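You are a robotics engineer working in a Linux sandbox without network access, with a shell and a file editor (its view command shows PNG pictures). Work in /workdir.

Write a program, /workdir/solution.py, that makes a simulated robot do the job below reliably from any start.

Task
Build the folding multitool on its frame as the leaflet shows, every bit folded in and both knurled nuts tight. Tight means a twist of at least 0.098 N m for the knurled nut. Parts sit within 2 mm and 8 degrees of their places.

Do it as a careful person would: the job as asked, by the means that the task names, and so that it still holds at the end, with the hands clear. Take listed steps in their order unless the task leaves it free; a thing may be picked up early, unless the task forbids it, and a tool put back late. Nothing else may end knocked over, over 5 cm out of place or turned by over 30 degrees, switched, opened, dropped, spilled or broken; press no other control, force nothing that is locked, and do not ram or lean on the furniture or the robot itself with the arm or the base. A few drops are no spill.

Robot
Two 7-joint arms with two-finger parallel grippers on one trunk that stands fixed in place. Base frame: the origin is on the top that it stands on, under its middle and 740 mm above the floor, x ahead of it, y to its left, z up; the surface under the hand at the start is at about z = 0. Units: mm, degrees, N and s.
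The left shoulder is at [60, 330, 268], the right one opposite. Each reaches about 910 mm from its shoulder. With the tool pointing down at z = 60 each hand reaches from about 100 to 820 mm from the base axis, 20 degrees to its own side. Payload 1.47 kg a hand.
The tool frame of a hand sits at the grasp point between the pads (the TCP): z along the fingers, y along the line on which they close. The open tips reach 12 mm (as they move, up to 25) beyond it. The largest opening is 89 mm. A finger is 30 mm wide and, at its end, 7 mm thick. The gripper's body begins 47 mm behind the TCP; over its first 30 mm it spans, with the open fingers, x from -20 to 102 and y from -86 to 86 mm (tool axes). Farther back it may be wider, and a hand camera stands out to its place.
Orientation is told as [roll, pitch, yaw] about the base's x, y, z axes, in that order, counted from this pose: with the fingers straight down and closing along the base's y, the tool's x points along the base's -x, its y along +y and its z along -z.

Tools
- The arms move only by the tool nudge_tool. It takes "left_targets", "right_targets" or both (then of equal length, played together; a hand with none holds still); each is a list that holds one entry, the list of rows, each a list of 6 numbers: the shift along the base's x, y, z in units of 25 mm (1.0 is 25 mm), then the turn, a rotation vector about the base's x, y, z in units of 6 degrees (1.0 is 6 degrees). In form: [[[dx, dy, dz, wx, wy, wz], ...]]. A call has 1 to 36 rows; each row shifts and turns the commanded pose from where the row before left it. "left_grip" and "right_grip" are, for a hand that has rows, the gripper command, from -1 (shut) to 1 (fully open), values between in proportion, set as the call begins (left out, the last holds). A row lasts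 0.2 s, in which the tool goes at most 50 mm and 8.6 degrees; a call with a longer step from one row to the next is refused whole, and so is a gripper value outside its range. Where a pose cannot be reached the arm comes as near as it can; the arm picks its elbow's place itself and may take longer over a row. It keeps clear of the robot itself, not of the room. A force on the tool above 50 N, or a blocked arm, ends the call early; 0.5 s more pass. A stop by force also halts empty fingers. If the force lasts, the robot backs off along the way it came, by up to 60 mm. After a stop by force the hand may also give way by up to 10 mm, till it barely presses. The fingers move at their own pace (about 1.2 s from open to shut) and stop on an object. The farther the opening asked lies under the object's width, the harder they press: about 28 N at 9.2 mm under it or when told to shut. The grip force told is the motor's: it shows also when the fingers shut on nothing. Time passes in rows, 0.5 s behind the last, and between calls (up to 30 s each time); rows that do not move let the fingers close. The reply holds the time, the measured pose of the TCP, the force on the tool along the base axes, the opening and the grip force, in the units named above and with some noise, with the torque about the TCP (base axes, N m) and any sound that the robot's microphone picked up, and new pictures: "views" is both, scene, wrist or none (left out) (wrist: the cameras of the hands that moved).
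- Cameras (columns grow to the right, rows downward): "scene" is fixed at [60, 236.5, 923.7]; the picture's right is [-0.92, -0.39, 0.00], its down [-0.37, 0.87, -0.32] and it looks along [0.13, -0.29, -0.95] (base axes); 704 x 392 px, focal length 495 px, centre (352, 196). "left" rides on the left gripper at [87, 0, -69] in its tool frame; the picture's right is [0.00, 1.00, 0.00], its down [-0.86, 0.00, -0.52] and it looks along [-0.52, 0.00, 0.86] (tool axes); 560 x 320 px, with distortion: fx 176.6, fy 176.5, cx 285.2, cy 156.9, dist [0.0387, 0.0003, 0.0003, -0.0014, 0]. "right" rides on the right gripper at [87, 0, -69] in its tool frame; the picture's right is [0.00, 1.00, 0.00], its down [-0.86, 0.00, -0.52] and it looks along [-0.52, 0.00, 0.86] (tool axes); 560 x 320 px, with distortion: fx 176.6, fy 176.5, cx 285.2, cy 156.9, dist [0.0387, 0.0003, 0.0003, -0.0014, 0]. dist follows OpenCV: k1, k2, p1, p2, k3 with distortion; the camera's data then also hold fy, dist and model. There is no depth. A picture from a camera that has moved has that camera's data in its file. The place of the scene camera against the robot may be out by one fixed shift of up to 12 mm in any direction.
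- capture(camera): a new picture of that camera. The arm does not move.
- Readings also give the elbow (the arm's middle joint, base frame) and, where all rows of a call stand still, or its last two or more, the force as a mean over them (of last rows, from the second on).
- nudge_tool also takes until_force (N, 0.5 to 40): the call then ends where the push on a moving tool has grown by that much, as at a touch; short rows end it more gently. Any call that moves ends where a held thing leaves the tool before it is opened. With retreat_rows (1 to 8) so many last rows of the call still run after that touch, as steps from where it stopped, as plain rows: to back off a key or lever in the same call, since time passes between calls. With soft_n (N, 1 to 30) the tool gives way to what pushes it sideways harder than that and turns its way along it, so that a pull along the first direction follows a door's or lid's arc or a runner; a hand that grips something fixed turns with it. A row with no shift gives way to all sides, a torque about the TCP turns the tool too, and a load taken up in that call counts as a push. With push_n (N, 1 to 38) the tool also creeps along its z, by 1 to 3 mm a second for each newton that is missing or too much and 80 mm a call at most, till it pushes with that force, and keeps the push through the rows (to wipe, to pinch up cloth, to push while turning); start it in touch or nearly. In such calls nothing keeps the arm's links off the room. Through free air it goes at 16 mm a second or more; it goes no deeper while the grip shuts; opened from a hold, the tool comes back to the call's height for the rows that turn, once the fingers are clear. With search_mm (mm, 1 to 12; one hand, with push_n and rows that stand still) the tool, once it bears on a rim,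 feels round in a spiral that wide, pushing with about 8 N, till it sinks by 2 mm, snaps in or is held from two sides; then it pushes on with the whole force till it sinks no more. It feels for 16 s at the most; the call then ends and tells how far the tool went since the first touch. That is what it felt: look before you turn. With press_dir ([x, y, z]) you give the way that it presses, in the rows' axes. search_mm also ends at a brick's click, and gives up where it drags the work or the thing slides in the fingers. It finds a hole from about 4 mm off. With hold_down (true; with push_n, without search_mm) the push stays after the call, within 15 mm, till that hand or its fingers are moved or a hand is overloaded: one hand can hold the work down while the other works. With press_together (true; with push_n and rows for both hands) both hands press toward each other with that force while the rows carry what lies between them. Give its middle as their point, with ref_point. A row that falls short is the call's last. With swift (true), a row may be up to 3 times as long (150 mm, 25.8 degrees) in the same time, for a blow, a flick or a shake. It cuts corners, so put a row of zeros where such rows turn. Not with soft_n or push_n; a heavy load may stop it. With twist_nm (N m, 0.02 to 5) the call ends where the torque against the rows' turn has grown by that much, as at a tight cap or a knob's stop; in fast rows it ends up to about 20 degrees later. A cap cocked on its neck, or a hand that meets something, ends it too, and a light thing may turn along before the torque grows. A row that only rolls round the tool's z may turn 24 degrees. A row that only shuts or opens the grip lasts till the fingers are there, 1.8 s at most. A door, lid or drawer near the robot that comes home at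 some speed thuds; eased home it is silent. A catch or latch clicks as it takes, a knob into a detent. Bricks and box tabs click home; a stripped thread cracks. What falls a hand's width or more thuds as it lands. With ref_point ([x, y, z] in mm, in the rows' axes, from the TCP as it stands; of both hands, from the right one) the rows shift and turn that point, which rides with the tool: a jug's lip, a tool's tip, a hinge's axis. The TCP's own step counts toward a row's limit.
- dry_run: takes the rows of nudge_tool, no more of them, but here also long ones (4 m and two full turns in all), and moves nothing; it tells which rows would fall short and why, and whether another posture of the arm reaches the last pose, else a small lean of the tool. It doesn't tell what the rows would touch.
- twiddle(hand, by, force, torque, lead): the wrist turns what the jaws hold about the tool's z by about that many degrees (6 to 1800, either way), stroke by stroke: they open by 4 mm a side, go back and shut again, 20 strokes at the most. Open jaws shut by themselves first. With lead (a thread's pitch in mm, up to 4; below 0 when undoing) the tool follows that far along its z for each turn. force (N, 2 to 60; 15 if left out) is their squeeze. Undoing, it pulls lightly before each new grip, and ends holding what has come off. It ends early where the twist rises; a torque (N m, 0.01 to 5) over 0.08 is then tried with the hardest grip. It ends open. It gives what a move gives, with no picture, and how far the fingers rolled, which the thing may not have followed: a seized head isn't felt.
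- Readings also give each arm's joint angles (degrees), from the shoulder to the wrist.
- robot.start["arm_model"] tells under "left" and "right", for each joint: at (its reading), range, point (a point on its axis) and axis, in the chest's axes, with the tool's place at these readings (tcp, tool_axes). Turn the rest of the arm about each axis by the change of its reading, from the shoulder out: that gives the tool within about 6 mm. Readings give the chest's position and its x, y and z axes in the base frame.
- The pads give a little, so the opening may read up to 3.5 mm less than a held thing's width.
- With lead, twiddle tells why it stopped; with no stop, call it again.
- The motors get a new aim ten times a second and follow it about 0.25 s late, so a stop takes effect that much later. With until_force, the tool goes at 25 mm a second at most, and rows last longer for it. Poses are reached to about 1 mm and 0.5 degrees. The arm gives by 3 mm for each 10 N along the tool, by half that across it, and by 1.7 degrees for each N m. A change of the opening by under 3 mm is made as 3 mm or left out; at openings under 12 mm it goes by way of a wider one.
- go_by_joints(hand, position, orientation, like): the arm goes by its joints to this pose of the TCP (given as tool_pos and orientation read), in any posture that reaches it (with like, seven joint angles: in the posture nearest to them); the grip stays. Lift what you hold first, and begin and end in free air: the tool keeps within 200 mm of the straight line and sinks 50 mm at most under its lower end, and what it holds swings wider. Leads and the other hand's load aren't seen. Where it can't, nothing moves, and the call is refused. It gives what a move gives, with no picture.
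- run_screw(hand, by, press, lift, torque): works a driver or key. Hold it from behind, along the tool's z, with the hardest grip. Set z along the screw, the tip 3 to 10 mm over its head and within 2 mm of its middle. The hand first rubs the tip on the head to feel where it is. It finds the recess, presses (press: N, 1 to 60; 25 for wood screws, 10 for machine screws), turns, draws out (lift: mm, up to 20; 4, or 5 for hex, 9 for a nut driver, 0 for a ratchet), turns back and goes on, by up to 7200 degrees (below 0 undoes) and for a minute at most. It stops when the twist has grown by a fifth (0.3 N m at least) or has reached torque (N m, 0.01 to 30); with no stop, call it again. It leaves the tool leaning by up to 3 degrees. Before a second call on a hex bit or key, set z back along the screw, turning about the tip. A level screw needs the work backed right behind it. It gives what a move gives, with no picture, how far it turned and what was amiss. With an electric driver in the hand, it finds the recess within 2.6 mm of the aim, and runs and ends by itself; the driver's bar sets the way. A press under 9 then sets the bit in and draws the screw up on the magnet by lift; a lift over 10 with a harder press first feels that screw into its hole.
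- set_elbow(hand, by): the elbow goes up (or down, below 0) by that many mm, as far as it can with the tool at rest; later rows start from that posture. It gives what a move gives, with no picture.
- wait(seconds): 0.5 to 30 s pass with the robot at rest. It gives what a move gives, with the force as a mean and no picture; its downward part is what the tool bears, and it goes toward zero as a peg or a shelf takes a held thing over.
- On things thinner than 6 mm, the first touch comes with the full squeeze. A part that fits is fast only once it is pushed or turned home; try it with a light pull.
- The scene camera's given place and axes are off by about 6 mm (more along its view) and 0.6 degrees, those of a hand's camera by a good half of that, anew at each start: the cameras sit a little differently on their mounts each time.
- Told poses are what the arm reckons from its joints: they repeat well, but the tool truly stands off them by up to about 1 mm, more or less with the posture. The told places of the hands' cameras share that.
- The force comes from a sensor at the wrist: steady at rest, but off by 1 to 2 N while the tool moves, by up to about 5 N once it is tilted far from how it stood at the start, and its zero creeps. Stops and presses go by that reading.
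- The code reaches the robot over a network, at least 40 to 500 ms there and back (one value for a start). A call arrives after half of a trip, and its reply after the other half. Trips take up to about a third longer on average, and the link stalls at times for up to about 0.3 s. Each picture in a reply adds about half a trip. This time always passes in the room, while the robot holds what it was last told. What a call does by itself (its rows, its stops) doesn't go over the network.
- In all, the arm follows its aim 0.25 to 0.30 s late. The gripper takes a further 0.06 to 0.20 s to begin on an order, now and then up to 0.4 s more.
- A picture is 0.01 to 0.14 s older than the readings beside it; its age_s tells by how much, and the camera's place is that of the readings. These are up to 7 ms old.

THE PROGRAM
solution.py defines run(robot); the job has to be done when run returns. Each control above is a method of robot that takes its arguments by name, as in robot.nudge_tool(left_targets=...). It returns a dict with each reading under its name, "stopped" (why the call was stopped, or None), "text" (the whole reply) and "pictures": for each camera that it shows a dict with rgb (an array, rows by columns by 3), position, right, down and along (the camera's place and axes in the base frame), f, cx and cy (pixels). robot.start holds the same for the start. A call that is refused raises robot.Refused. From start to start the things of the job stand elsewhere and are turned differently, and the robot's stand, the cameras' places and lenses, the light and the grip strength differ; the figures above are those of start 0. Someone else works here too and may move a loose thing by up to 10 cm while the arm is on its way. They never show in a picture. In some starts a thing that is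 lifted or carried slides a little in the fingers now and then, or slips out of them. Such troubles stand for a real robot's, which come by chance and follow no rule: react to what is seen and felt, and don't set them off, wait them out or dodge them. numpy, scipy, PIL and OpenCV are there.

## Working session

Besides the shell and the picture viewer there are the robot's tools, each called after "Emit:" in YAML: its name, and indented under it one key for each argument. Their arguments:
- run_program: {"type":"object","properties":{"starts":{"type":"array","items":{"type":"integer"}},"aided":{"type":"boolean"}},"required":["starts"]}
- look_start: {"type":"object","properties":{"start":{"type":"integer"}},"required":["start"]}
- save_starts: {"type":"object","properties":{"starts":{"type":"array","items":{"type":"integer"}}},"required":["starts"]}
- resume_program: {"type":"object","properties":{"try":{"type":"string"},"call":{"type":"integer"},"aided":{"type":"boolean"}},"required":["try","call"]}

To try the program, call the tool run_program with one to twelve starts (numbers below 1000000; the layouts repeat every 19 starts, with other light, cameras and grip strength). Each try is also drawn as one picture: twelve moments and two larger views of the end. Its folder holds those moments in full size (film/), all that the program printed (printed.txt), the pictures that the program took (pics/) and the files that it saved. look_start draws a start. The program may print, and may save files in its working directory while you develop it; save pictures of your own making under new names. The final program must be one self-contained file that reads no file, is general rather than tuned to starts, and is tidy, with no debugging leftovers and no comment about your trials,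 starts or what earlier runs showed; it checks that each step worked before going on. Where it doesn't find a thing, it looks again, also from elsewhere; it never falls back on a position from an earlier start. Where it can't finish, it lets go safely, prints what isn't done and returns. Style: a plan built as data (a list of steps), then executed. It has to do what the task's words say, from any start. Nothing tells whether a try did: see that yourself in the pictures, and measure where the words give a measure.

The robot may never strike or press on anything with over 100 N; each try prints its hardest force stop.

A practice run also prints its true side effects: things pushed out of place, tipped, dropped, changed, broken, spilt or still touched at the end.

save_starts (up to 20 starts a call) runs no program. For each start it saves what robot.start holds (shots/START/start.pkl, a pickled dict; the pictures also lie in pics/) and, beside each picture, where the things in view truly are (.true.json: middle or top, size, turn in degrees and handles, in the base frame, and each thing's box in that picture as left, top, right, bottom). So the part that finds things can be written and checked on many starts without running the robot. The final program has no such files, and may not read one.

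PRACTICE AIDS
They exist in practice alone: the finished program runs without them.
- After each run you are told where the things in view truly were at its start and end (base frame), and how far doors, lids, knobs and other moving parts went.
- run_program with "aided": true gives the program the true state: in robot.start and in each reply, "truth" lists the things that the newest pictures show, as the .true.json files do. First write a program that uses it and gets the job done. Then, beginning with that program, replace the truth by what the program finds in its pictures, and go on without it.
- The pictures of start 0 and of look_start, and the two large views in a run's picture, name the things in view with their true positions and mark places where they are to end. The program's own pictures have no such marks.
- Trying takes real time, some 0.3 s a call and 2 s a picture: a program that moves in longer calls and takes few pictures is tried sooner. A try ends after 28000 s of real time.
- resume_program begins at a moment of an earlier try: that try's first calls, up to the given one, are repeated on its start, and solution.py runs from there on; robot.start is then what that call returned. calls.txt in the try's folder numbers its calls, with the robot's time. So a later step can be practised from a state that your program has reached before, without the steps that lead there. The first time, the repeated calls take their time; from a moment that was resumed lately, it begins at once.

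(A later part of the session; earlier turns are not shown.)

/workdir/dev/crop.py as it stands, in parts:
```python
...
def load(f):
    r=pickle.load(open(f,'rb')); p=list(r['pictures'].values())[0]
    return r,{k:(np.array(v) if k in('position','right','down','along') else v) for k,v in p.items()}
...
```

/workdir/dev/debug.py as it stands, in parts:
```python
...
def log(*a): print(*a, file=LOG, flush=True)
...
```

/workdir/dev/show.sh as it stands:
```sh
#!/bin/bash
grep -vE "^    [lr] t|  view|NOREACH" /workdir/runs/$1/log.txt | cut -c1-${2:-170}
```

```bash
cd /workdir && cat > dev/poses.sh <<'EOF'
#!/bin/bash
# poses.sh RUN FROM_PATTERN N
awk -v p="$2" '$0~p{f=1} f' /workdir/runs/$1/log.txt | head -${3:-40} | sed -E 's/ E \[[^]]*\] J \[[^]]*\]//; s/stopped in row ([0-9]+) \([a-z ]*\): the force on the tool changed.*/TOUCH\1/; s/^ +//; s/  +/ /g' | cut -c1-${4:-150}
EOF
chmod +x dev/poses.sh; dev/poses.sh 026_start9 "^SEAT purple" 14; echo; dev/poses.sh 026_start9 "view 48" 30; echo;  dev/poses.sh 026_start9 "view 58" 14
```

```text
SEAT purple bit [-0.36 0. 5.4 ] diff [ 0.18 0.11 -0. ] yaw 0.8 merit 0.70 45 TRUEDIFF [1. 0.3 0.5] t0
l t428 [260.8 -92.8 70.4] 269.5 [-0.2 -0.1] F [-0.1, -0.1, -0.1] M [0.0, -0.02, -0.02] g 13.6 27.3 
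l t429 [260.7 -92.7 66.6] 269.5 [-0.2 -0.1] F [-0.3, -0.3, 0.3] M [0.04, -0.06, -0.02] g 13.6 27.9 
l t431 [259.9 -92.5 67. ] 269.5 [-0.2 -0.1] F [-0.3, 0.0, -0.3] M [-0.01, -0.06, -0.02] g 13.6 27.5 
l t433 [260.6 -91.2 67.8] 269.5 [0.4 0.1] F [-0.1, 0.2, 0.2] M [-0.04, -0.03, -0.02] g 13.6 27.5 
l t435 [260.2 -92.6 66.2] 269.5 [0. 0.3] F [0.0, 0.2, 0.0] M [-0.03, -0.02, -0.02] g 13.6 27.7 
l t437 [260.6 -91.6 67.3] 269.5 [-0.2 -0.1] F [-0.2, 0.1, -0.3] M [-0.01, -0.04, -0.02] g 13.6 27.9 
l t439 [260.2 -91.7 59.3] 269.5 [-0.2 -0.1] F [0.1, 0.0, 0.3] M [0.0, -0.01, -0.02] g 13.6 27.4 
ON purple bit miss [-0.09 0.28 -5.3 ]
l t441 [260.6 -92.1 58.2] 269.5 [-0.2 -0.1] F [-0.2, 0.6, 0.6] M [0.01, 0.0, -0.02] g 13.6 27.2 TOUCH5
l t442 [260.7 -92.2 58.2] 269.5 [-0.2 -0.1] F [-0.3, 0.6, 0.9] M [0.02, -0.03, -0.03] g 13.6 27.6 TOUCH5
l t444 [260.7 -92.1 58.2] 269.5 [-0.1 -0.1] F [-0.2, 0.7, 0.6] M [0.03, -0.02, -0.02] g 13.6 27.8 TOUCH5
l t446 [260.6 -92.2 58.2] 269.5 [-0.2 -0.1] F [-0.1, 0.8, 0.6] M [-0.01, -0.03, -0.02] g 13.6 28.0 TOUCH6
l t448 [260.6 -92.2 58.2] 269.5 [-0.2 -0.1] F [-0.1, 0.4, 0.3] M [0.04, -0.03, -0.02] g 13.6 27.6 TOUCH6

view 48
POST -1 [260.51 -92.31 65. ] off [ 0.23 -0.69] merit 0.70 48
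SEAT purple bit [0.12 0. 3.8 ] diff [-0.05 0.24 0. ] yaw 0.1 merit 0.70 48 TRUEDIFF [ 0.8 0.7 -0.5] t1
l t489 [260.3 -92.4 72.5] 270.0 [ 0.1 -0.2] F [0.2, 0.2, 0.1] M [-0.03, 0.02, -0.02] g 13.6 27.8 
l t490 [260.7 -92.9 68.8] 270.0 [ 0.1 -0.2] F [-0.2, 0.2, -0.3] M [-0.02, -0.04, -0.02] g 13.6 27.9 
l t492 [260.6 -92.9 68.7] 270.0 [-0.3 0.1] F [-0.4, -0.3, -0.1] M [0.05, -0.07, -0.02] g 13.6 28.2 
l t494 [260.5 -92.3 68.2] 270.0 [ 0.2 -0.1] F [0.0, -0.1, -0.2] M [0.02, -0.02, -0.02] g 13.6 28.0 
l t496 [260.7 -92.3 66. ] 270.0 [ 0.2 -0.1] F [-0.3, 0.8, 0.4] M [0.0, -0.02, -0.02] g 13.6 27.5 TOUCH6
l t498 [260.8 -92.8 66.1] 270.0 [ 0.3 -0.1] F [-0.5, 1.2, 0.8] M [0.03, -0.04, -0.02] g 13.6 28.1 TOUCH5
l t500 [260.8 -92.7 66.2] 270.0 [ 0.2 -0.1] F [-0.4, 1.4, 0.8] M [-0.01, -0.01, -0.02] g 13.6 27.6 TOUCH5
l t501 [260.7 -92.2 71.1] 270.0 [ 0.2 -0.1] F [0.1, 0.3, 0.0] M [-0.05, -0.01, -0.02] g 13.6 27.9 
l t503 [ 260.2 -178.9 76.6] 270.1 [-0.4 0.1] F [-0.3, 0.1, 0.0] M [-0.01, -0.06, -0.02] g 13.6 27.7 
view 49
POST -1 [260.73 -92.44 65. ] off [ 0.46 -0.82] merit 0.83 49
SEAT purple bit [0.12 0. 3.8 ] diff [-0.02 0.21 -0. ] yaw -0.1 merit 0.68 49 TRUEDIFF [ 0.5 -0.2 -0.7] t1
l t506 [260.4 -91.9 71.8] 270.5 [0.2 0.3] F [0.2, 0.2, -0.1] M [-0.03, 0.01, -0.02] g 13.6 27.8 
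l t508 [260.3 -92.3 68.3] 270.5 [ 0. -0.1] F [-0.3, 0.0, -0.1] M [-0.01, -0.06, -0.02] g 13.6 27.8 
l t510 [260.6 -92.1 66.1] 270.5 [ 0. -0.1] F [-0.3, 0.3, 0.4] M [0.02, -0.05, -0.03] g 13.6 27.9 TOUCH8
l t512 [260.7 -92.2 66.1] 270.5 [ 0. -0.1] F [-0.5, 1.3, 0.8] M [0.01, -0.05, -0.02] g 13.6 28.1 TOUCH5
l t514 [260.8 -92.1 65.8] 270.5 [ 0.1 -0.1] F [-0.6, 1.2, 0.2] M [0.03, -0.06, -0.03] g 13.6 27.9 TOUCH5
l t515 [260.8 -92.4 71.2] 270.5 [ 0. -0.1] F [0.0, 0.3, -0.2] M [-0.04, -0.02, -0.03] g 13.6 28.0 
l t517 [ 260.8 -179.2 76.5] 270.0 [-0.4 0.1] F [0.0, 0.2, -0.1] M [-0.03, -0.01, -0.03] g 13.6 27.8 
view 50
POST -1 [260.64 -92.36 65. ] off [ 0.36 -0.74] merit 0.74 50
SEAT purple bit [0.12 0. 3.8 ] diff [-0.01 0.25 -0. ] yaw 0.0 merit 0.68 50 TRUEDIFF [ 0.2 0.2 -0.6] t1
l t520 [260.5 -91.9 72.6] 270.0 [0.2 0.3] F [-0.3, 0.1, 0.2] M [-0.02, -0.06, -0.02] g 13.6 28.5 
l t521 [260.5 -92.3 68. ] 270.0 [-0.1 -0.1] F [-0.1, 0.2, -0.1] M [-0.03, -0.02, -0.02] g 13.6 27.9 
l t524 [260.7 -92.1 66.1] 270.0 [ 0. -0.1] F [-0.5, 0.7, 0.9] M [0.03, -0.06, -0.02] g 13.6 28.0 TOUCH8
l t525 [260.7 -92.5 66.1] 270.0 [ 0. -0.1] F [0.1, 1.5, 0.6] M [0.0, 0.03, -0.02] g 13.6 27.8 TOUCH5
l t527 [260.5 -92.4 66.3] 269.9 [-0. -0.1] F [-0.1, 0.7, 0.6] M [0.04, -0.03, -0.02] g 13.6 28.1 TOUCH5

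view 58
POST -1 [260.76 -92.38 65. ] off [ 0.48 -0.76] merit 0.78 58
SEAT purple bit [0.3 0. 4.1] diff [ 0.16 -0.05 0. ] yaw 2.9 merit 0.69 58 TRUEDIFF [ 0.9 -0.2 -0.5] t1
l t657 [260.1 -92.2 71.9] 267.4 [-0.2 0. ] F [-0.1, 0.0, 0.1] M [0.0, -0.04, -0.01] g 13.6 28.0 
l t659 [260.1 -92.2 68.2] 267.4 [-0.2 0. ] F [-0.3, 0.5, 0.0] M [-0.08, -0.07, -0.01] g 13.6 27.8 
l t661 [261.1 -92.3 68.3] 267.4 [-0.2 0. ] F [-0.3, 0.2, -0.2] M [-0.03, -0.05, -0.01] g 13.6 27.9 
l t663 [261.2 -92.6 66. ] 267.4 [-0.2 0.1] F [0.0, 0.0, 0.5] M [0.01, -0.02, -0.02] g 13.6 27.9 TOUCH5
l t664 [260.3 -92.1 65.5] 267.4 [-0.1 0.1] F [-0.4, 0.4, -0.2] M [0.0, -0.1, -0.01] g 13.6 27.1 TOUCH6
l t666 [260.9 -92.1 65.4] 267.4 [-0.1 0.1] F [-0.2, 1.4, 0.8] M [0.01, 0.01, -0.02] g 13.6 27.4 TOUCH5
l t668 [260.5 -91.8 60.5] 267.4 [-0.1 0.1] F [-0.2, 1.2, -0.1] M [-0.03, -0.07, 0.0] g 13.6 28.1 
ON purple bit miss [-0.32 0.24 -5.4 ]
l t670 [260.9 -92. 59.7] 267.4 [0.1 0.1] F [-0.6, 1.4, 0.5] M [0.03, -0.03, -0.01] g 13.6 27.9 TOUCH5
l t672 [260.8 -92.2 59.7] 267.4 [0. 0.1] F [-0.3, 1.5, 0.6] M [-0.02, 0.01, -0.02] g 13.6 28.5 TOUCH5
l t673 [260.9 -92.3 59.7] 267.4 [0.1 0.1] F [-0.6, 1.9, 0.2] M [-0.03, -0.05, -0.02] g 13.6 27.7 TOUCH5
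```

```bash
cd /workdir && dev/poses.sh 026_start1 "^SEAT green" 16; echo; dev/poses.sh 026_start14 "^SEAT purple" 16; echo; dev/poses.sh 026_start6 "== fold_in" 24; dev/show.sh 026_start6 | grep -E "^(SEAT|ON|LETGO)"
```

```text
SEAT green bit [-0.3 0. 6. ] diff [ 0.24 -0.31 0. ] yaw -1.4 merit 0.64 32 TRUEDIFF [-0.9 -1.2 -0.7] t1
l t264 [311.1 -43.6 70.1] 270.8 [-0.2 0.1] F [-0.4, 0.0, -0.2] M [-0.03, -0.06, -0.01] g 13.7 26.9 
l t265 [310.5 -43.6 66.3] 270.8 [-0.2 0.2] F [-0.5, -0.4, 0.0] M [0.03, -0.07, -0.02] g 13.7 27.2 
l t268 [311. -42.8 66.4] 271.1 [-0.1 -0. ] F [-0.5, -0.3, 0.0] M [0.03, -0.06, -0.02] g 13.7 27.0 
l t270 [310.5 -43. 66.4] 271.1 [-0.1 -0. ] F [-0.4, -0.1, -0.1] M [0.0, -0.05, -0.03] g 13.7 26.7 
l t272 [310.7 -43.2 64. ] 271.1 [-0.1 -0. ] F [-0.5, -0.3, 0.6] M [0.05, -0.06, -0.02] g 13.7 27.1 TOUCH7
l t274 [310.7 -43.2 64. ] 271.1 [0. 0.] F [-0.4, 0.2, 0.8] M [0.02, -0.03, -0.02] g 13.7 27.0 TOUCH5
l t276 [310.7 -43.5 64. ] 271.1 [-0.1 -0. ] F [-0.3, -0.2, 0.7] M [0.04, -0.01, -0.03] g 13.7 27.0 TOUCH5
l t278 [310.1 -43. 68.8] 271.1 [-0.1 -0. ] F [-0.4, -0.2, 0.1] M [0.01, -0.05, -0.03] g 13.7 26.8 
l t281 [ 311.1 -129. 75.4] 271.1 [-0.1 -0. ] F [-0.3, -0.2, -0.2] M [0.01, -0.05, -0.02] g 13.7 26.6 
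view 33
POST -1 [310.05 -42.61 65. ] off [ 0.34 -0.33] merit 0.71 33
SEAT green bit [-0.3 0. 6. ] diff [ 0.24 -0.49 0. ] yaw -0.7 merit 0.65 33 TRUEDIFF [-0.2 -0.4 0.1] t0
l t284 [309.7 -42.7 70.5] 271.5 [ 0.5 -0.1] F [-0.4, -0.2, 0.0] M [0.02, -0.07, -0.01] g 13.7 26.3 
l t286 [309.8 -42.8 66.5] 271.5 [0.1 0.3] F [-0.3, -0.1, -0.1] M [0.0, -0.05, -0.03] g 13.7 27.1 
l t288 [310.3 -42.8 63.4] 271.5 [0.2 0.2] F [-0.4, 0.8, 0.5] M [-0.03, -0.04, -0.02] g 13.7 27.2 TOUCH6

SEAT purple bit [-0.16 0. 5.9 ] diff [0.32 0.21 0. ] yaw -3.1 merit 0.70 45 TRUEDIFF [ 0.5 1.2 -1.2] t2
l t363 [260.9 -93. 69.5] 273.3 [0.1 0.2] F [0.0, 0.3, -0.3] M [-0.05, 0.01, 0.0] g 13.6 26.8 
l t364 [261. -92.8 65.9] 273.2 [0.1 0.2] F [-0.1, 0.3, 0.0] M [-0.04, -0.01, 0.0] g 13.6 26.4 
l t366 [259.8 -92.3 66.2] 273.2 [ 0. -0.3] F [0.2, 0.4, 0.1] M [-0.07, 0.03, 0.0] g 13.6 27.1 
l t368 [260.1 -92. 59.7] 273.2 [ 0. -0.3] F [0.0, 0.1, 0.3] M [0.0, -0.01, 0.0] g 13.6 26.6 
ON purple bit miss [ 0.06 0.41 -4.4 ]
l t370 [260.5 -92.4 57.7] 273.2 [ 0. -0.3] F [-0.1, 1.0, 0.6] M [-0.04, 0.02, -0.01] g 13.6 27.2 TOUCH5
l t372 [260.4 -92.4 57.7] 273.2 [ 0. -0.3] F [-0.2, 1.1, 0.3] M [-0.05, -0.01, 0.0] g 13.6 26.9 TOUCH5
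l t373 [260.5 -92.5 57.7] 273.2 [ 0. -0.3] F [-0.2, 1.0, 0.6] M [-0.01, 0.0, 0.0] g 13.6 27.1 TOUCH5
l t375 [260.4 -92.4 57.7] 273.2 [ 0. -0.3] F [0.0, 0.7, 0.3] M [-0.03, 0.0, 0.01] g 13.6 26.5 TOUCH6
l t377 [260.4 -92.4 57.7] 273.2 [ 0. -0.3] F [0.0, 0.4, 0.4] M [-0.01, 0.0, 0.0] g 13.6 26.6 TOUCH6
TROUBLE the purple bit jams on the post
== recover the purple bit jams on the post
l t378 [260.1 -92.2 63.7] 273.2 [ 0. -0.3] F [-0.1, 0.2, -0.1] M [-0.03, -0.01, 0.0] g 13.6 26.7 
l t379 [259.7 -92.5 76.4] 273.2 [ 0. -0.3] F [0.0, 0.4, -0.2] M [-0.06, 0.0, 0.0] g 13.6 26.9 
l t385 [366.3 -29.9 18. ] 90.4 [ 0.2 -0.2] F [-0.1, 0.3, 0.0] M [-0.05, -0.02, 0.0] g 13.6 27.4 

== fold_in
r t588 [310.4 -55.6 76.1] -90.0 [0. 0.] F [0.5, -0.6, 0.0] M [0.1, 0.07, 0.0] g 20.7 0.1 
view 57
POST 1 [310.42 32.15 65. ] off [-0.19 0.62] merit 0.91 57
r t590 [ 310. -129.3 75.9] -90.0 [0.3 0. ] F [0.4, -0.6, 0.0] M [0.09, 0.04, 0.0] g 20.7 0.0 
view 58
POST -1 [309.82 -41.14 65. ] off [-0.82 1.33] merit 0.92 58
r t593 [309.7 -4.3 60.3] -90.5 [0.1 0.1] F [0.5, -0.6, 0.1] M [0.11, 0.06, 0.0] g 44.9 0.1 
r t596 [310.4 -4.5 31.6] -90.5 [0.1 0.1] F [0.3, -0.6, -0.1] M [0.1, 0.03, -0.01] g 44.9 0.1 
r t598 [309.6 -4.5 31.6] -90.3 [0.1 0.2] F [-1.9, -1.6, 1.8] M [0.11, 0.11, 0.14] g 9.4 19.8 
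r t600 [310.6 -4.3 31.4] -90.3 [0.1 0.2] F [0.6, -0.5, -0.1] M [0.09, 0.08, 0.0] g 17.6 0.1 
r t601 [310.2 -4.8 37.4] -90.3 [0.1 0.2] F [0.7, -0.5, -0.2] M [0.09, 0.09, 0.0] g 17.6 0.0 
r t602 [309.8 -5. 76.2] -90.3 [0.1 0.2] F [0.6, -0.5, -0.1] M [0.07, 0.08, -0.01] g 17.6 0.1 
TROUBLE a bit sticks out
== recover a bit sticks out
r t603 [309.9 -4.9 76.1] -90.3 [0.1 0.2] F [0.6, -0.5, -0.1] M [0.07, 0.09, -0.01] g 25.7 0.1 
r t604 [310.2 -4.7 82. ] -90.3 [0.1 0.2] F [0.1, -0.6, 0.0] M [0.1, 0.0, 0.01] g 25.7 0.0 
r t605 [310.3 -4.5 82. ] -90.3 [0.1 0.2] F [0.2, -0.6, 0.0] M [0.09, 0.02, 0.01] g 25.7 0.1 
== fold_in
r t607 [310.3 -55.8 76.1] -90.3 [0.1 0.2] F [0.4, -0.5, 0.1] M [0.09, 0.05, -0.01] g 25.7 0.1 
view 59
POST 1 [309.81 32.34 65. ] off [-0.8 0.81] merit 0.92 59
r t609 [ 310.3 -129.7 76.1] -90.3 [0.1 0.2] F [0.4, -0.5, -0.1] M [0.08, 0.06, -0.01] g 25.7 0.0 
view 60
SEAT blue bit [-0.79  0.    5.1 ] diff [0.53 0.14 0.  ] yaw 2.3 merit 0.70 26 TRUEDIFF [0.7 0.9 0.4] t0
ON blue bit miss [ 0.23  0.19 -4.6 ]
LETGO blue bit foot 31.3 F [0.6, 0.2, 0.5]
SEAT spacer [0.21 0.   5.4 ] diff [ 0.35 -0.37 -0.  ] yaw 0.0 merit 0.61 29 TRUEDIFF [ 0.  -0.6  0.4] t0
ON spacer miss [-0.37  0.06 -4.6 ]
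LETGO spacer foot 31.3 F [0.4, 0.1, -0.1]
SEAT green bit [-0.11  0.    5.9 ] diff [-0.34  0.19  0.  ] yaw 0.6 merit 0.73 32 TRUEDIFF [ 0.1 -0.6  0.4] t0
SEAT green bit [-0.11  0.    5.9 ] diff [-0.25  0.22 -0.  ] yaw 0.3 merit 0.70 33 TRUEDIFF [ 0.2 -0.2  0.7] t1
ON green bit miss [ 0.11  0.42 -5.6 ]
LETGO green bit foot 35.5 F [0.0, 2.1, 0.2]
SEAT spacer [-0.07  0.    5.5 ] diff [ 0.49 -0.5   0.  ] yaw 0.0 merit 0.63 36 TRUEDIFF [-0.1 -0.8  0.4] t0
ON spacer miss [-0.24 -0.27 -4.8 ]
LETGO spacer foot 35.5 F [0.2, -0.1, 0.0]
SEAT red bit [0.58 0.   5.3 ] diff [-0.98  0.44  0.  ] yaw 1.2 merit 0.74 41 TRUEDIFF [0.9 1.  0.5] t0
ON red bit miss [ 0.19  0.56 -4.4 ]
LETGO red bit foot 39.7 F [-0.3, -0.1, 0.2]
SEAT spacer [0.01 0.   5.8 ] diff [ 0.47 -0.3  -0.  ] yaw 0.0 merit 0.59 44 TRUEDIFF [ 0.1 -0.2 -0.1] t0
ON spacer miss [-0.22  0.12 -4.3 ]
LETGO spacer foot 40.6 F [1.8, -0.5, 0.5]
SEAT purple bit [-0.08  0.    5.2 ] diff [-0.29 -0.08 -0.  ] yaw -0.3 merit 0.67 47 TRUEDIFF [ 0.5 -0.4 -0.1] t0
ON purple bit miss [-0.59  0.01 -4.8 ]
LETGO purple bit foot 45.1 F [0.6, 1.6, 0.1]
SEAT spacer [0.29 0.   5.9 ] diff [ 0.68 -0.18 -0.  ] yaw -0.0 merit 0.70 50 TRUEDIFF [ 0.5 -0.3 -0.1] t0
ON spacer miss [-0.16  0.46 -4.6 ]
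LETGO spacer foot 45.8 F [0.3, -0.3, 0.3]
SEAT orange bit [-0.09  0.    5.8 ] diff [-0.71  0.54 -0.  ] yaw 0.9 merit 0.74 53 TRUEDIFF [0.4 1.3 0.2] t0
ON orange bit miss [ 0.24  0.31 -5.6 ]
LETGO orange bit foot 49.9 F [0.2, -0.1, 0.0]
SEAT spacer [0.2 0.  5.3] diff [-0.03 -0.67 -0.  ] yaw 0.0 merit 0.64 56 TRUEDIFF [0.2 0.1 0.7] t0
ON spacer miss [-0.02  0.12 -4.9 ]
LETGO spacer foot 50.3 F [0.9, -0.7, 0.1]
```

```bash
cd /workdir && cat > dev/t_stack.py <<'EOF'
import sys,pickle,glob
for run in sys.argv[1:]:
    print(run); last=None
    for f in sorted(glob.glob(f'/workdir/runs/{run}/v*.pkl')):
        r=pickle.load(open(f,'rb'))
        if not r['holder']: continue
        h=r['holder'][0]
        s={t['name'][:3]:(t['centre'][0],t['centre'][2],t['yaw'],t['tilt']) for t in r['truth'] if ('bit' in t['name'] or 'frame' in t['name']) and abs(t['centre'][0]-h[0])<12 and abs(t['centre'][1]-h[1])<20 and t['centre'][2]<58}
        if s and s!=last and len(s)>1: print(' ',f[-7:-4],' '.join('%s %d/%d/%d/t%d'%(k,*v) for k,v in s.items())); last=s
EOF
python3 dev/t_stack.py 026_start6 026_start0 | cut -c1-170 | head -50
```

```text
026_start6
  027 blu 310/32/-90/t0 mul 310/45/-90/t0
  034 blu 310/32/-90/t0 gre 307/36/97/t1 mul 310/45/-90/t0
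  042 blu 310/32/-90/t0 gre 307/36/97/t1 red 310/42/-91/t1 mul 310/45/-90/t0
  045 blu 310/32/-90/t0 gre 307/36/96/t0 red 310/42/-91/t1 mul 310/45/-90/t0
  048 blu 310/32/-89/t0 gre 307/36/97/t0 red 310/42/-91/t1 pur 304/45/102/t6 mul 310/45/-90/t0
  054 blu 310/32/-90/t0 gre 307/36/96/t0 red 310/42/-91/t1 pur 304/45/102/t6 ora 310/51/-91/t2 mul 310/45/-90/t0
  057 blu 310/32/-90/t0 gre 307/36/96/t0 red 310/42/-91/t1 pur 304/45/101/t4 ora 310/51/-91/t2 mul 310/45/-90/t0
  059 blu 310/32/-90/t0 gre 308/36/93/t0 red 312/40/-84/t5 pur 308/45/94/t5 ora 312/50/-85/t5 mul 310/45/-90/t0
  061 blu 310/32/-90/t0 gre 307/36/95/t0 red 312/40/-86/t5 pur 307/45/95/t5 ora 312/51/-86/t5 mul 310/45/-90/t0
  063 blu 310/32/-90/t0 gre 307/36/95/t0 red 312/40/-86/t5 pur 308/45/94/t5 ora 312/51/-86/t5 mul 310/45/-90/t0
  065 blu 310/32/-90/t0 gre 308/36/93/t0 red 312/40/-86/t5 pur 308/45/94/t5 ora 312/51/-86/t5 mul 310/45/-90/t0
  067 blu 310/32/-90/t0 gre 307/36/94/t0 red 312/40/-86/t5 pur 307/45/94/t5 ora 312/51/-86/t5 mul 310/45/-90/t0
  069 blu 310/32/-90/t0 gre 307/36/94/t0 red 312/40/-86/t5 pur 308/45/94/t5 ora 312/51/-86/t5 mul 310/45/-90/t0
  071 blu 310/32/-90/t0 gre 308/36/93/t0 red 312/40/-86/t5 pur 308/45/94/t5 ora 312/51/-86/t5 mul 310/45/-90/t0
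026_start0
  027 blu 260/32/-90/t0 mul 260/45/-90/t0
  033 blu 260/32/-89/t0 gre 260/37/91/t1 mul 260/45/-89/t0
  036 blu 260/32/-90/t0 gre 260/37/90/t1 mul 260/45/-90/t0
  039 blu 260/32/-89/t0 gre 260/36/91/t0 red 260/42/-89/t1 mul 260/45/-89/t0
  042 blu 260/32/-89/t0 gre 260/36/91/t0 red 260/42/-90/t1 mul 260/45/-90/t0
  045 blu 260/32/-89/t0 gre 260/36/91/t0 red 260/42/-89/t1 pur 260/47/91/t1 mul 260/45/-89/t0
  048 blu 260/32/-89/t0 gre 260/36/91/t0 red 260/42/-90/t1 pur 260/47/91/t1 mul 260/45/-90/t0
  051 blu 260/32/-89/t0 gre 260/36/91/t0 red 260/42/-90/t1 pur 260/46/91/t1 ora 260/52/-90/t2 mul 260/45/-89/t0
  054 blu 260/32/-89/t0 gre 260/36/91/t0 red 260/42/-89/t1 pur 260/46/91/t1 ora 260/52/-90/t2 mul 260/45/-89/t0
  056 blu 260/32/-89/t0 gre 260/36/91/t0 red 260/42/-89/t1 pur 260/46/91/t1 ora 260/52/-89/t2 mul 260/45/-90/t0
  060 blu 260/32/-89/t0 gre 260/36/90/t0 red 260/42/-89/t1 pur 260/46/90/t1 ora 261/52/-88/t1 mul 260/45/-90/t0
  063 blu 260/32/-89/t0 gre 260/37/90/t0 red 260/42/-89/t0 pur 260/47/90/t0 ora 260/52/-89/t0 mul 260/45/-89/t0
```

```bash
cd /workdir && dev/poses.sh 026_start5 "thread green" 60 130 | grep -v "^view"; python3 - <<'EOF'
import re,glob,numpy as np
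for f in sorted(glob.glob('/workdir/runs/026*/log.txt')):
    E={'l':[],'r':[]}
    for l in open(f):
        m=re.match(r'\s+([lr]) t(\d+) \[(.*?)\].* g ([\d.]+) ([\d.]+) E (\[.*?\]) J (\[.*?\])',l)
        if m: E[m[1]].append([int(m[2]),float(m[5])]+eval(m[6])+eval(m[7]))
    for h in E:
        a=np.array(E[h]); i=abs(a[:,3]).argmax()
        print(f[14:25],h,'grip',np.median(a[a[:,1]>10,1]),'elbow x',a[:,2].min(),'maxy',a[i,[0,2,3,4]],'z',a[:,4].min(),'j1',a[:,5].min(),a[:,5].max(),'j3',a[:,7].min(),a[:,7].max())
EOF
grep -h "rolled" runs/026_start{0,1,5,14}/log.txt | sed -E 's/ F \[.*\] J \[[^]]*\]//; s/the twist at the wrist rose to the torque asked for/TORQUE/; s/fingers rolled//' | awk '{printf "%s | ", $0; if (NR%3==0) print ""}' | sed 's/  */ /g'
```

```text
== thread green bit -1 1
r t202 [ 349.8 -401.1 170.1] -134.8 [-0.3 -0.1] F [0.6, -0.4, 0.5] M [0.06, 0.08, 0.01] g 20.7 0.0 
r t203 [ 349.9 -400.8 170.1] -134.7 [-0.3 -0.1] F [0.6, -0.1, 0.5] M [0.02, 0.08, 0.01] g 20.7 0.1 
GRASP left [300.13 140.55 14.5 ] 90 lean 0 gap 25 cost 2.1 True
l t206 [299.2 201.7 76.1] 90.1 [0. 0.] F [-0.1, 0.2, -0.2] M [-0.03, -0.01, -0.01] g 25.2 0.0 
l t208 [300.1 140.6 75.5] 90.2 [ 0. -0.1] F [-0.1, 0.3, -0.3] M [-0.05, -0.01, -0.01] g 25.2 0.0 
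MEAS green bit 0 True 1.80 [299.81 139.69 26. ] y-89.8 t0.0 [30, 31] TRUE [300.0, 114.0, 24.0] y-90.0 t0
GRASP left [299.81 139.69 20.5 ] 90 lean 0 gap 25 cost -1.8 True
l t212 [300.1 139.8 31.4] 90.2 [0. 0.] F [-0.1, 0.0, -0.3] M [-0.02, -0.01, -0.01] g 25.2 0.1 
l t214 [300.1 139.6 27.9] 90.2 [0. 0.] F [0.0, 0.1, -0.2] M [-0.02, 0.0, 0.0] g 25.2 0.1 
l t216 [299.8 139.6 21.1] 90.2 [0. 0.] F [-0.1, 0.0, -0.3] M [-0.02, -0.01, 0.0] g 25.2 0.1 
l t218 [299.9 139.6 21.1] 90.2 [ 0. -0.1] F [0.0, 0.0, -0.2] M [-0.02, -0.01, 0.0] g 13.7 27.8 
l t219 [299.8 139.8 23.3] 90.2 [ 0. -0.1] F [0.1, 0.2, -0.5] M [-0.03, 0.01, -0.01] g 13.7 28.2 
l t220 [300.4 139.4 29.8] 90.2 [ 0. -0.1] F [-0.1, 0.1, -0.4] M [-0.03, -0.01, -0.01] g 13.7 27.8 
l t222 [299.9 139.8 76.4] 90.2 [ 0. -0.1] F [-0.1, 0.1, -0.4] M [-0.03, 0.0, -0.02] g 0.0 19.6 stopped in row 3 (left hand): the h
TROUBLE the green bit slipped out of the fingers
== recover the green bit slipped out of the fingers
l t223 [299.6 139.7 82.8] 90.2 [-0.1 -0.1] F [0.0, 0.2, -0.5] M [-0.04, 0.0, -0.01] g 0.0 20.6 
l t224 [299.4 139.8 82.5] 90.2 [ 0. -0.1] F [0.0, 0.1, -0.5] M [-0.04, 0.0, -0.01] g 0.0 20.5 
l t226 [290. 186.9 169. ] 90.0 [-0.1 0.2] F [0.1, -0.1, -0.4] M [0.0, 0.01, 0.0] g 78.8 0.0 
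l t229 [290.2 367. 169.7] 90.0 [-0. -0.1] F [0.3, 0.3, -0.2] M [-0.05, 0.03, -0.01] g 88.4 0.0 
l t232 [350.3 400.2 169.6] 134.9 [0. 0.] F [0.3, 0.0, -0.2] M [-0.01, 0.04, -0.01] g 88.4 0.0 
l t234 [350.3 400.1 169.6] 134.8 [0. 0.] F [0.0, -0.1, -0.4] M [-0.01, 0.01, -0.01] g 88.4 0.1 
r t238 [289.4 62.8 169.9] -90.4 [-0. -0.1] F [0.8, -0.4, 0.6] M [0.06, 0.12, 0.0] g 88.8 0.1 
r t240 [ 289.7 -137.8 169.8] -89.9 [ 0. -0.1] F [0.6, -0.2, 0.5] M [0.03, 0.1, 0.01] g 88.8 0.1 
r t243 [ 289.7 -316.9 170. ] -89.9 [-0. 0.1] F [0.7, -0.5, 0.8] M [0.06, 0.11, 0.01] g 88.8 0.1 
STOCK [('gree', 0.94, 299, 141)]
== thread green bit -1 1
r t248 [ 350.3 -400.1 170.3] -134.8 [0.4 0.1] F [0.6, -0.4, 0.5] M [0.04, 0.09, 0.0] g 88.8 0.1 
r t249 [ 350.2 -400. 170.2] -134.7 [0.4 0.1] F [0.9, -0.5, 0.6] M [0.06, 0.13, 0.0] g 88.8 0.1 
GRASP left [299.94 141.09 14.5 ] 90 lean 0 gap 25 cost 5.4 True
l t252 [299.1 201.9 76.3] 90.0 [-0.3 0. ] F [-0.2, 0.2, -0.3] M [-0.04, -0.01, -0.02] g 24.8 0.2 
l t254 [300.3 140.8 76.1] 90.2 [0.3 0.1] F [0.1, 0.1, -0.2] M [-0.04, 0.03, -0.02] g 24.8 0.1 
MEAS green bit 0 True 1.80 [299.89 139.61 26. ] y-89.7 t0.0 [37, 38] TRUE [300.0, 114.0, 24.0] y-90.0 t0
GRASP left [299.89 139.61 20.5 ] 90 lean 0 gap 25 cost 1.3 True
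l t258 [299.8 139.7 30.3] 90.2 [0.3 0.1] F [0.0, 0.0, -0.3] M [-0.02, 0.0, -0.01] g 24.8 0.1 
l t260 [300. 139.6 27.8] 90.2 [0.3 0.1] F [-0.2, 0.1, -0.2] M [-0.03, -0.01, -0.01] g 24.8 0.2 
l t262 [299.7 139.5 20.5] 90.2 [ 0.1 -0.3] F [0.0, 0.2, -0.3] M [-0.05, 0.01, -0.01] g 24.8 0.0 
l t264 [299.8 139.4 20.6] 90.2 [ 0. -0.3] F [0.1, 0.2, -0.1] M [-0.06, 0.01, 0.0] g 13.7 27.8 
l t265 [299.8 139.4 23.6] 90.2 [ 0. -0.3] F [-0.1, 0.1, -0.6] M [-0.02, -0.01, -0.01] g 13.7 27.9 
l t266 [300.1 139.4 28.9] 90.2 [ 0.1 -0.3] F [0.0, 0.2, -0.5] M [-0.04, 0.01, -0.02] g 13.7 28.1 
l t268 [299.5 139.9 76.3] 90.2 [ 0. -0.3] F [0.0, 0.0, -0.4] M [-0.02, 0.0, -0.01] g 13.7 27.5 
l t274 [ 309. -129.7 75.9] 270.2 [ 0.2 -0.1] F [-0.1, 0.1, -0.5] M [-0.03, 0.0, -0.01] g 13.7 27.9 
POST -1 [309.79 -41.71 65. ] off [-0.1 -0.08] merit 0.67 39
SEAT green bit [0.21 0. 5.4 ] diff [ 0.14 0.13 -0. ] yaw 1.0 merit 0.71 39 TRUEDIFF [0.6 0.6 0.1] t0
l t277 [309.2 -42.2 70.4] 269.2 [0.3 0.1] F [-0.1, 0.1, -0.6] M [-0.03, -0.01, 0.0] g 13.7 28.0 
l t279 [309.2 -42.4 67.2] 269.1 [-0. -0.3] F [-0.1, 0.0, -0.3] M [-0.02, -0.01, -0.01] g 13.7 28.0 
l t281 [310. -41.9 66.4] 269.1 [0.3 0.1] F [0.0, -0.1, -0.3] M [0.0, 0.0, -0.01] g 13.7 28.1 
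l t283 [310.6 -41.5 66.7] 269.1 [-0.2 0.3] F [-0.1, -0.2, -0.3] M [0.02, 0.0, -0.02] g 13.7 27.6 
l t285 [309.2 -41.1 67.1] 269.1 [-0. -0.3] F [-0.1, 0.0, -0.5] M [-0.01, 0.0, -0.01] g 13.7 28.1 
026_start0/ l grip 27.8 elbow x -142.0 maxy [588. 173. 605. 287.] z 287.0 j1 -11.0 142.0 j3 -83.0 50.0
026_start0/ r grip 27.9 elbow x -166.0 maxy [ 501.  106. -622.  304.] z 168.0 j1 -26.0 161.0 j3 -100.0 63.0
026_start1/ l grip 26.9 elbow x -156.0 maxy [532. -62. 501. 479.] z 468.0 j1 -15.0 62.0 j3 -49.0 39.0
026_start1/ r grip 26.9 elbow x -150.0 maxy [1394.  -17. -552.  451.] z 451.0 j1 -22.0 67.0 j3 -31.0 52.0
026_start14 l grip 26.9 elbow x -134.0 maxy [261. -15. 617. 288.] z 288.0 j1 -5.0 157.0 j3 -97.0 33.0
026_start14 r grip 26.9 elbow x -134.0 maxy [1138.    6. -617.  325.] z 325.0 j1 -172.0 80.0 j3 -48.0 160.0
026_start5/ l grip 27.9 elbow x -152.0 maxy [544. -63. 487. 489.] z 465.0 j1 -9.0 60.0 j3 -47.0 32.0
026_start5/ r grip 27.9 elbow x -146.0 maxy [  11.  -67. -420.  522.] z 473.0 j1 -14.0 78.0 j3 -47.0 46.0
026_start6/ l grip 19.9 elbow x -137.0 maxy [141.  39. 627. 277.] z 264.0 j1 -171.0 23.0 j3 -2.0 160.0
026_start6/ r grip 19.9 elbow x -143.0 maxy [   0.   58. -483.  523.] z 427.0 j1 -12.0 76.0 j3 -43.0 43.0
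026_start9/ l grip 27.9 elbow x -134.0 maxy [307.  -7. 620. 276.] z 276.0 j1 -12.0 156.0 j3 -96.0 48.0
026_start9/ r grip 27.8 elbow x -134.0 maxy [  48.   23. -621.  321.] z 321.0 j1 -173.0 74.0 j3 -43.0 162.0
 l t659 [260.5 33.2 64.3] 89.9 [ 0.1 -0.8] : 540.0 | l t709 [260.8 32.7 60.7] 90.0 [0.2 0.2] : 540.0 | l t750 [260.6 32. 59.7] 89.6 [-0.1 0.5] : 540.0 | 
 l t797 [259.8 33.2 59.5] 97.7 [0.1 0.4] TORQUE : 521.0 | l t811 [261.3 33. 59.9] 76.4 [ 0.2 -0. ] TORQUE : 11.0 | l t824 [260.2 32.7 60.7] 72.1 [0.1 0.1] TORQUE : 1.0 | 
 r t908 [259. -43.1 62.4] -269.6 [0.1 0.3] : 540.0 | r t957 [259.4 -41.8 59.6] -270.0 [-0.2 0.3] : 540.0 | r t998 [259.4 -42.8 60.7] -270.3 [-0.1 -0.6] : 540.0 | 
 r t1044 [259.1 -42.8 60.4] -202.4 [-0. -0.3] TORQUE : 496.0 | r t1063 [259.3 -42.3 59.6] -250.5 [-0.2 0. ] TORQUE : 78.0 | r t1076 [259.6 -42.7 60.5] -252.9 [-0.3 -0.1] TORQUE : 1.0 | 
 r t1187 [310.2 32.1 63.7] -270.2 [-0.2 -0.4] : 540.0 | r t1241 [310.3 32.9 59.7] -270.0 [-0.1 0.2] : 540.0 | r t1280 [310.2 31.9 60.5] -270.2 [ 0.2 -0.2] : 540.0 | 
 r t1328 [310.8 32.2 59.2] -189.7 [-0.5 -0. ] TORQUE : 508.0 | r t1342 [310.2 32.9 59.8] -216.0 [0.1 0. ] TORQUE : 11.0 | r t1356 [309.9 32.7 60.6] -220.5 [ 0.1 -0.1] TORQUE : 1.0 | 
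 l t1537 [311.2 -42.1 65.1] 89.7 [-0.2 0.2] : 540.0 | l t1590 [310.1 -41.6 60.5] 89.2 [ 0.1 -0.4] : 540.0 | l t1631 [310.7 -42.2 60.8] 88.8 [ 0.3 -0.1] : 540.0 | 
 l t1679 [310.6 -41.6 60. ] 90.1 [0.5 0. ] TORQUE : 521.0 | l t1694 [311. -42.8 60.1] 83.2 [-0.2 0.1] TORQUE : 27.0 | l t1707 [310.7 -43.8 59.9] 79.4 [-0.3 0.1] TORQUE : 1.0 | 
 l t827 [310.1 32.6 62.7] 89.8 [-0.3 -0.1] : 540.0 | l t886 [310.3 32.2 59. ] 90.0 [ 0.2 -0.3] : 540.0 | l t926 [309.5 32.3 59.9] 90.2 [-0.6 -0.1] : 540.0 | 
 l t974 [310.2 32.1 60.4] 96.6 [-0.4 0.2] TORQUE : 493.0 | l t988 [309.9 32.2 60. ] 85.7 [-0. -0.1] TORQUE : 1.0 | l t1002 [309.8 32. 59.7] 81.8 [-0. -0.1] TORQUE : 1.0 | 
 r t1089 [310.4 -41.2 62.5] -270.1 [-0.1 0.3] : 540.0 | r t1141 [309.4 -41.1 59.1] -269.5 [0. 0.] : 540.0 | r t1181 [310. -41.5 59. ] -269.5 [-0.4 -0. ] : 540.0 | 
 r t1229 [310.2 -41.6 60.7] -211.2 [-0.1 0.1] TORQUE : 494.0 | r t1252 [309.9 -41.6 60.4] -222.0 [-0.3 0.1] TORQUE : 61.0 | r t1266 [309.5 -41. 60.7] -224.0 [-0.2 0.1] TORQUE : 1.0 | 
 l t721 [260.2 -17.5 62.7] 90.0 [ 0.4 -0.1] : 540.0 | l t770 [259.9 -18. 59.3] 90.4 [-0.7 -0.5] : 540.0 | l t810 [260.2 -18.2 59.2] 90.1 [ 0.3 -0.2] : 540.0 | 
 l t856 [259.8 -18.2 59.6] 105.2 [ 0.1 -0.2] TORQUE : 502.0 | l t870 [260.2 -18.2 60.3] 82.5 [ 0.1 -0.2] TORQUE : 11.0 | l t882 [260.2 -18.1 60.1] 78.8 [ 0.1 -0.1] TORQUE : 1.0 | 
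 r t956 [260.5 -91.9 63.3] -270.1 [0. 0.3] : 540.0 | r t1008 [259.8 -92. 59.1] -270.0 [-0.1 0.2] : 540.0 | r t1047 [259.6 -92.2 59.9] -270.3 [-0. -0.1] : 540.0 | 
 r t1093 [260.4 -91.4 59.1] -205.4 [0.2 0.5] TORQUE : 490.0 | r t1110 [260.5 -91.6 60.2] -197.6 [ 0.2 -0.2] TORQUE : 41.0 | r t1122 [260.3 -91.8 60. ] -201.1 [ 0.2 -0.1] TORQUE : 1.0 | 
```

```bash
cd /workdir && cat > dev/t_elbow.py <<'EOF'
import re,sys,numpy as np
f=f'/workdir/runs/{sys.argv[1]}/log.txt'; h=sys.argv[2]; last=None; t0,t1=map(int,sys.argv[3:5])
for l in open(f):
    m=re.match(r'\s+([lr]) t(\d+) \[(.*?)\] (\S+).* E (\[.*?\]) J (\[.*?\])',l)
    if m and m[1]==h and t0<=int(m[2])<=t1:
        J=np.array(eval(m[6]))
        if last is None or abs(J-last).max()>12: print(m[2],np.array(m[3].split(),float).round().astype(int),round(float(m[4])),'E',m[5],'J',m[6]); last=J
EOF
python3 dev/t_elbow.py 026_start6 l 0 260; echo;  python3 dev/t_elbow.py 026_start0 r 0 560
```

```text
0 [455  86 243] 0 E [93, 308, 563] J [23, -2, 8, 113, 0, 69, -148]
4 [349 400 169] 135 E [-53, 308, 542] J [-12, -33, -2, 152, -1, 60, -58]
56 [290  17 171] 90 E [12, 314, 561] J [17, -16, 34, 136, 11, 58, -45]
59 [311 119  76] 90 E [17, 317, 562] J [14, -16, 27, 155, 12, 40, -59]
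61 [311  26  77] 90 E [79, 293, 563] J [16, -3, 35, 143, 3, 40, -42]
67 [274  -6 130] 180 E [30, 297, 562] J [10, -12, 46, 138, 11, 50, 49]
72 [312  -3 130] 270 E [51, 286, 562] J [-4, -8, 56, 135, 9, 50, 136]
74 [311 -39  76] 270 E [149, 287, 549] J [-1, 12, 57, 132, -15, 43, 157]
76 [ 312 -130   76] 270 E [211, 244, 510] J [16, 28, 49, 113, -28, 51, 170]
86 [289 188 170] 90 E [160, 588, 377] J [-78, 74, 128, 152, -50, 92, -10]
89 [290 367 171] 90 E [13, 624, 264] J [-107, 98, 131, 154, -54, 114, -38]
102 [355 304  77] 90 E [93, 626, 268] J [-93, 93, 108, 154, -76, 100, -29]
112 [354 240  21] 90 E [152, 613, 267] J [-82, 91, 95, 154, -86, 93, -18]
119 [310 118  76] 90 E [266, 540, 315] J [-56, 83, 105, 149, -74, 92, 5]
122 [310  32  71] 88 E [322, 457, 331] J [-36, 79, 100, 137, -76, 89, 10]
141 [350 401 171] 135 E [39, 627, 277] J [-102, 94, 125, 144, -63, 113, 1]
143 [351 400 170] 135 E [-64, 386, 533] J [-165, 36, 154, 152, -17, 63, -44]
188 [300 200  75] 90 E [20, 437, 543] J [-124, 31, 149, 165, -22, 44, -45]
193 [300 139  32] 90 E [81, 361, 563] J [-110, 13, 145, 161, -14, 30, -42]
216 [ 312 -130   76] 270 E [84, 175, 521] J [-88, -23, 147, 114, 17, 48, 140]
218 [311 -42  70] 270 E [83, 235, 549] J [-83, -10, 139, 131, 10, 42, 138]
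231 [ 308 -129   76] 269 E [80, 176, 522] J [-86, -22, 146, 114, 17, 48, 139]
234 [310 -42  71] 269 E [82, 236, 549] J [-82, -10, 138, 132, 10, 41, 138]
254 [349 399 169] 135 E [-25, 592, 381] J [-117, 73, 123, 147, -53, 92, -9]
256 [349 400 170] 135 E [-65, 394, 530] J [-163, 37, 152, 151, -18, 64, -42]

0 [ 386 -255  324] 0 E [50, -501, 512] J [75, -42, -41, 122, -26, 93, -139]
10 [ 349 -399  169] -135 E [-67, -425, 520] J [26, -40, -35, 151, -24, 66, -37]
11 [ 350 -399  169] -135 E [-64, -376, 535] J [11, -35, -23, 152, -15, 62, -46]
14 [290 -17 170] -90 E [42, -336, 565] J [44, -13, 9, 136, 2, 57, -38]
17 [ 255 -133   76] -90 E [-5, -384, 553] J [42, -27, 4, 165, 3, 41, -47]
19 [256 -39  76] -90 E [50, -325, 565] J [45, -11, 11, 151, 3, 39, -36]
24 [219  -7 130] -180 E [12, -336, 562] J [37, -17, 27, 146, 10, 50, 56]
29 [257 -10 130] -270 E [13, -315, 562] J [22, -16, 36, 143, 12, 50, 139]
31 [256  24  76] -270 E [83, -285, 561] J [19, -1, 42, 140, 1, 40, 151]
33 [256 116  77] -270 E [155, -242, 536] J [28, 17, 40, 122, -16, 46, 168]
42 [291  63 171] -90 E [78, -284, 562] J [-4, -2, 63, 123, 2, 57, -32]
44 [ 290 -137  171] -90 E [-89, -309, 525] J [3, -38, 33, 151, 22, 65, -70]
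47 [ 290 -316  171] -90 E [-132, -299, 493] J [-7, -51, 9, 162, 8, 69, -94]
49 [ 351 -400  171] -135 E [-42, -271, 541] J [-26, -33, 11, 152, 7, 61, -65]
141 [ 243 -202   75] -90 E [-120, -343, 505] J [12, -46, 29, 173, 26, 52, -74]
143 [ 242 -116   75] -90 E [-65, -323, 538] J [13, -32, 41, 163, 29, 46, -62]
146 [ 242 -115   32] -90 E [-16, -305, 555] J [10, -21, 46, 165, 28, 33, -60]
156 [ 242 -116   76] -90 E [-66, -322, 538] J [12, -32, 41, 163, 29, 46, -62]
160 [260 -43  70] -90 E [13, -293, 560] J [5, -15, 52, 151, 18, 40, -49]
179 [ 349 -401  170] -135 E [-46, -275, 541] J [-24, -34, 9, 152, 6, 61, -64]
230 [ 194 -203   76] -90 E [-166, -406, 447] J [24, -62, 28, 180, 28, 62, -65]
232 [ 193 -115   76] -90 E [-96, -365, 519] J [25, -40, 39, 168, 32, 50, -56]
234 [ 195 -116   31] -90 E [-54, -336, 543] J [22, -29, 45, 170, 36, 36, -57]
243 [ 195 -115   76] -90 E [-97, -364, 519] J [24, -40, 39, 168, 32, 50, -56]
244 [261 -53  76] -90 E [0, -299, 558] J [8, -18, 48, 152, 20, 41, -52]
247 [260  32  70] -90 E [104, -283, 559] J [2, 4, 58, 139, -5, 39, -26]
274 [195 305  77] -270 E [144, -107, 447] J [66, 43, 18, 78, -14, 61, 175]
275 [195 242  76] -270 E [132, -150, 494] J [64, 31, 15, 98, -9, 52, 172]
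297 [258 118  76] -269 E [119, -225, 540] J [56, 14, 10, 122, -3, 44, 158]
299 [259  32  71] -269 E [90, -278, 559] J [52, 2, 9, 139, 0, 39, 151]
317 [ 242 -248   76] -90 E [-63, -519, 463] J [50, -57, -34, 177, -33, 60, -42]
319 [ 242 -161   76] -90 E [26, -470, 529] J [66, -38, -28, 169, -23, 47, -30]
322 [ 242 -161   31] -90 E [50, -423, 551] J [67, -26, -31, 172, -25, 33, -30]
336 [ 242 -160   76] -90 E [29, -469, 529] J [67, -37, -29, 169, -24, 47, -30]
340 [260 -42  70] -90 E [82, -340, 565] J [81, -10, -27, 151, -8, 38, -29]
359 [ 350 -400  170] -135 E [-67, -471, 497] J [37, -46, -44, 150, -33, 70, -30]
360 [ 350 -400  170] -135 E [-59, -336, 541] J [-2, -33, -11, 152, -7, 61, -52]
413 [ 193 -248   76] -90 E [-10, -618, 293] J [69, -92, -50, 181, -50, 91, -21]
414 [ 193 -160   76] -90 E [134, -575, 421] J [97, -65, -54, 172, -51, 70, 0]
419 [ 194 -161   27] -90 E [143, -547, 454] J [99, -55, -66, 174, -63, 57, 2]
434 [ 195 -160   76] -89 E [133, -575, 421] J [97, -65, -54, 172, -51, 70, -1]
436 [261 -54  77] -89 E [209, -443, 499] J [127, -41, -74, 150, -49, 56, 0]
438 [260  31  70] -90 E [230, -350, 511] J [156, -33, -93, 136, -44, 52, 3]
452 [ 350 -400  170] -135 E [-29, -588, 387] J [62, -72, -57, 147, -52, 91, -10]
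454 [ 350 -399  170] -135 E [-53, -314, 543] J [-10, -33, -4, 152, -2, 61, -57]
496 [ 194 -291   76] -90 E [-21, -598, 168] J [64, -115, -58, 181, -58, 115, -25]
498 [ 192 -205   76] -90 E [120, -620, 294] J [93, -90, -59, 176, -59, 92, -1]
501 [ 194 -205   31] -90 E [106, -622, 304] J [89, -86, -73, 179, -74, 86, -2]
510 [ 195 -205   76] -90 E [123, -620, 295] J [94, -90, -60, 175, -60, 92, -1]
512 [ 261 -128   76] -90 E [233, -553, 364] J [118, -74, -72, 157, -67, 82, 6]
514 [260 -42  70] -90 E [298, -464, 387] J [140, -68, -79, 145, -69, 78, 15]
528 [ 261 -128   76] -90 E [233, -554, 362] J [118, -74, -72, 157, -67, 82, 6]
530 [260  -5  60] -89 E [314, -421, 394] J [149, -66, -84, 140, -70, 75, 17]
541 [ 355 -225   77] -90 E [157, -602, 340] J [100, -78, -74, 152, -71, 87, -18]
543 [ 355 -164   76] -90 E [217, -567, 357] J [113, -75, -77, 147, -70, 84, -9]
```

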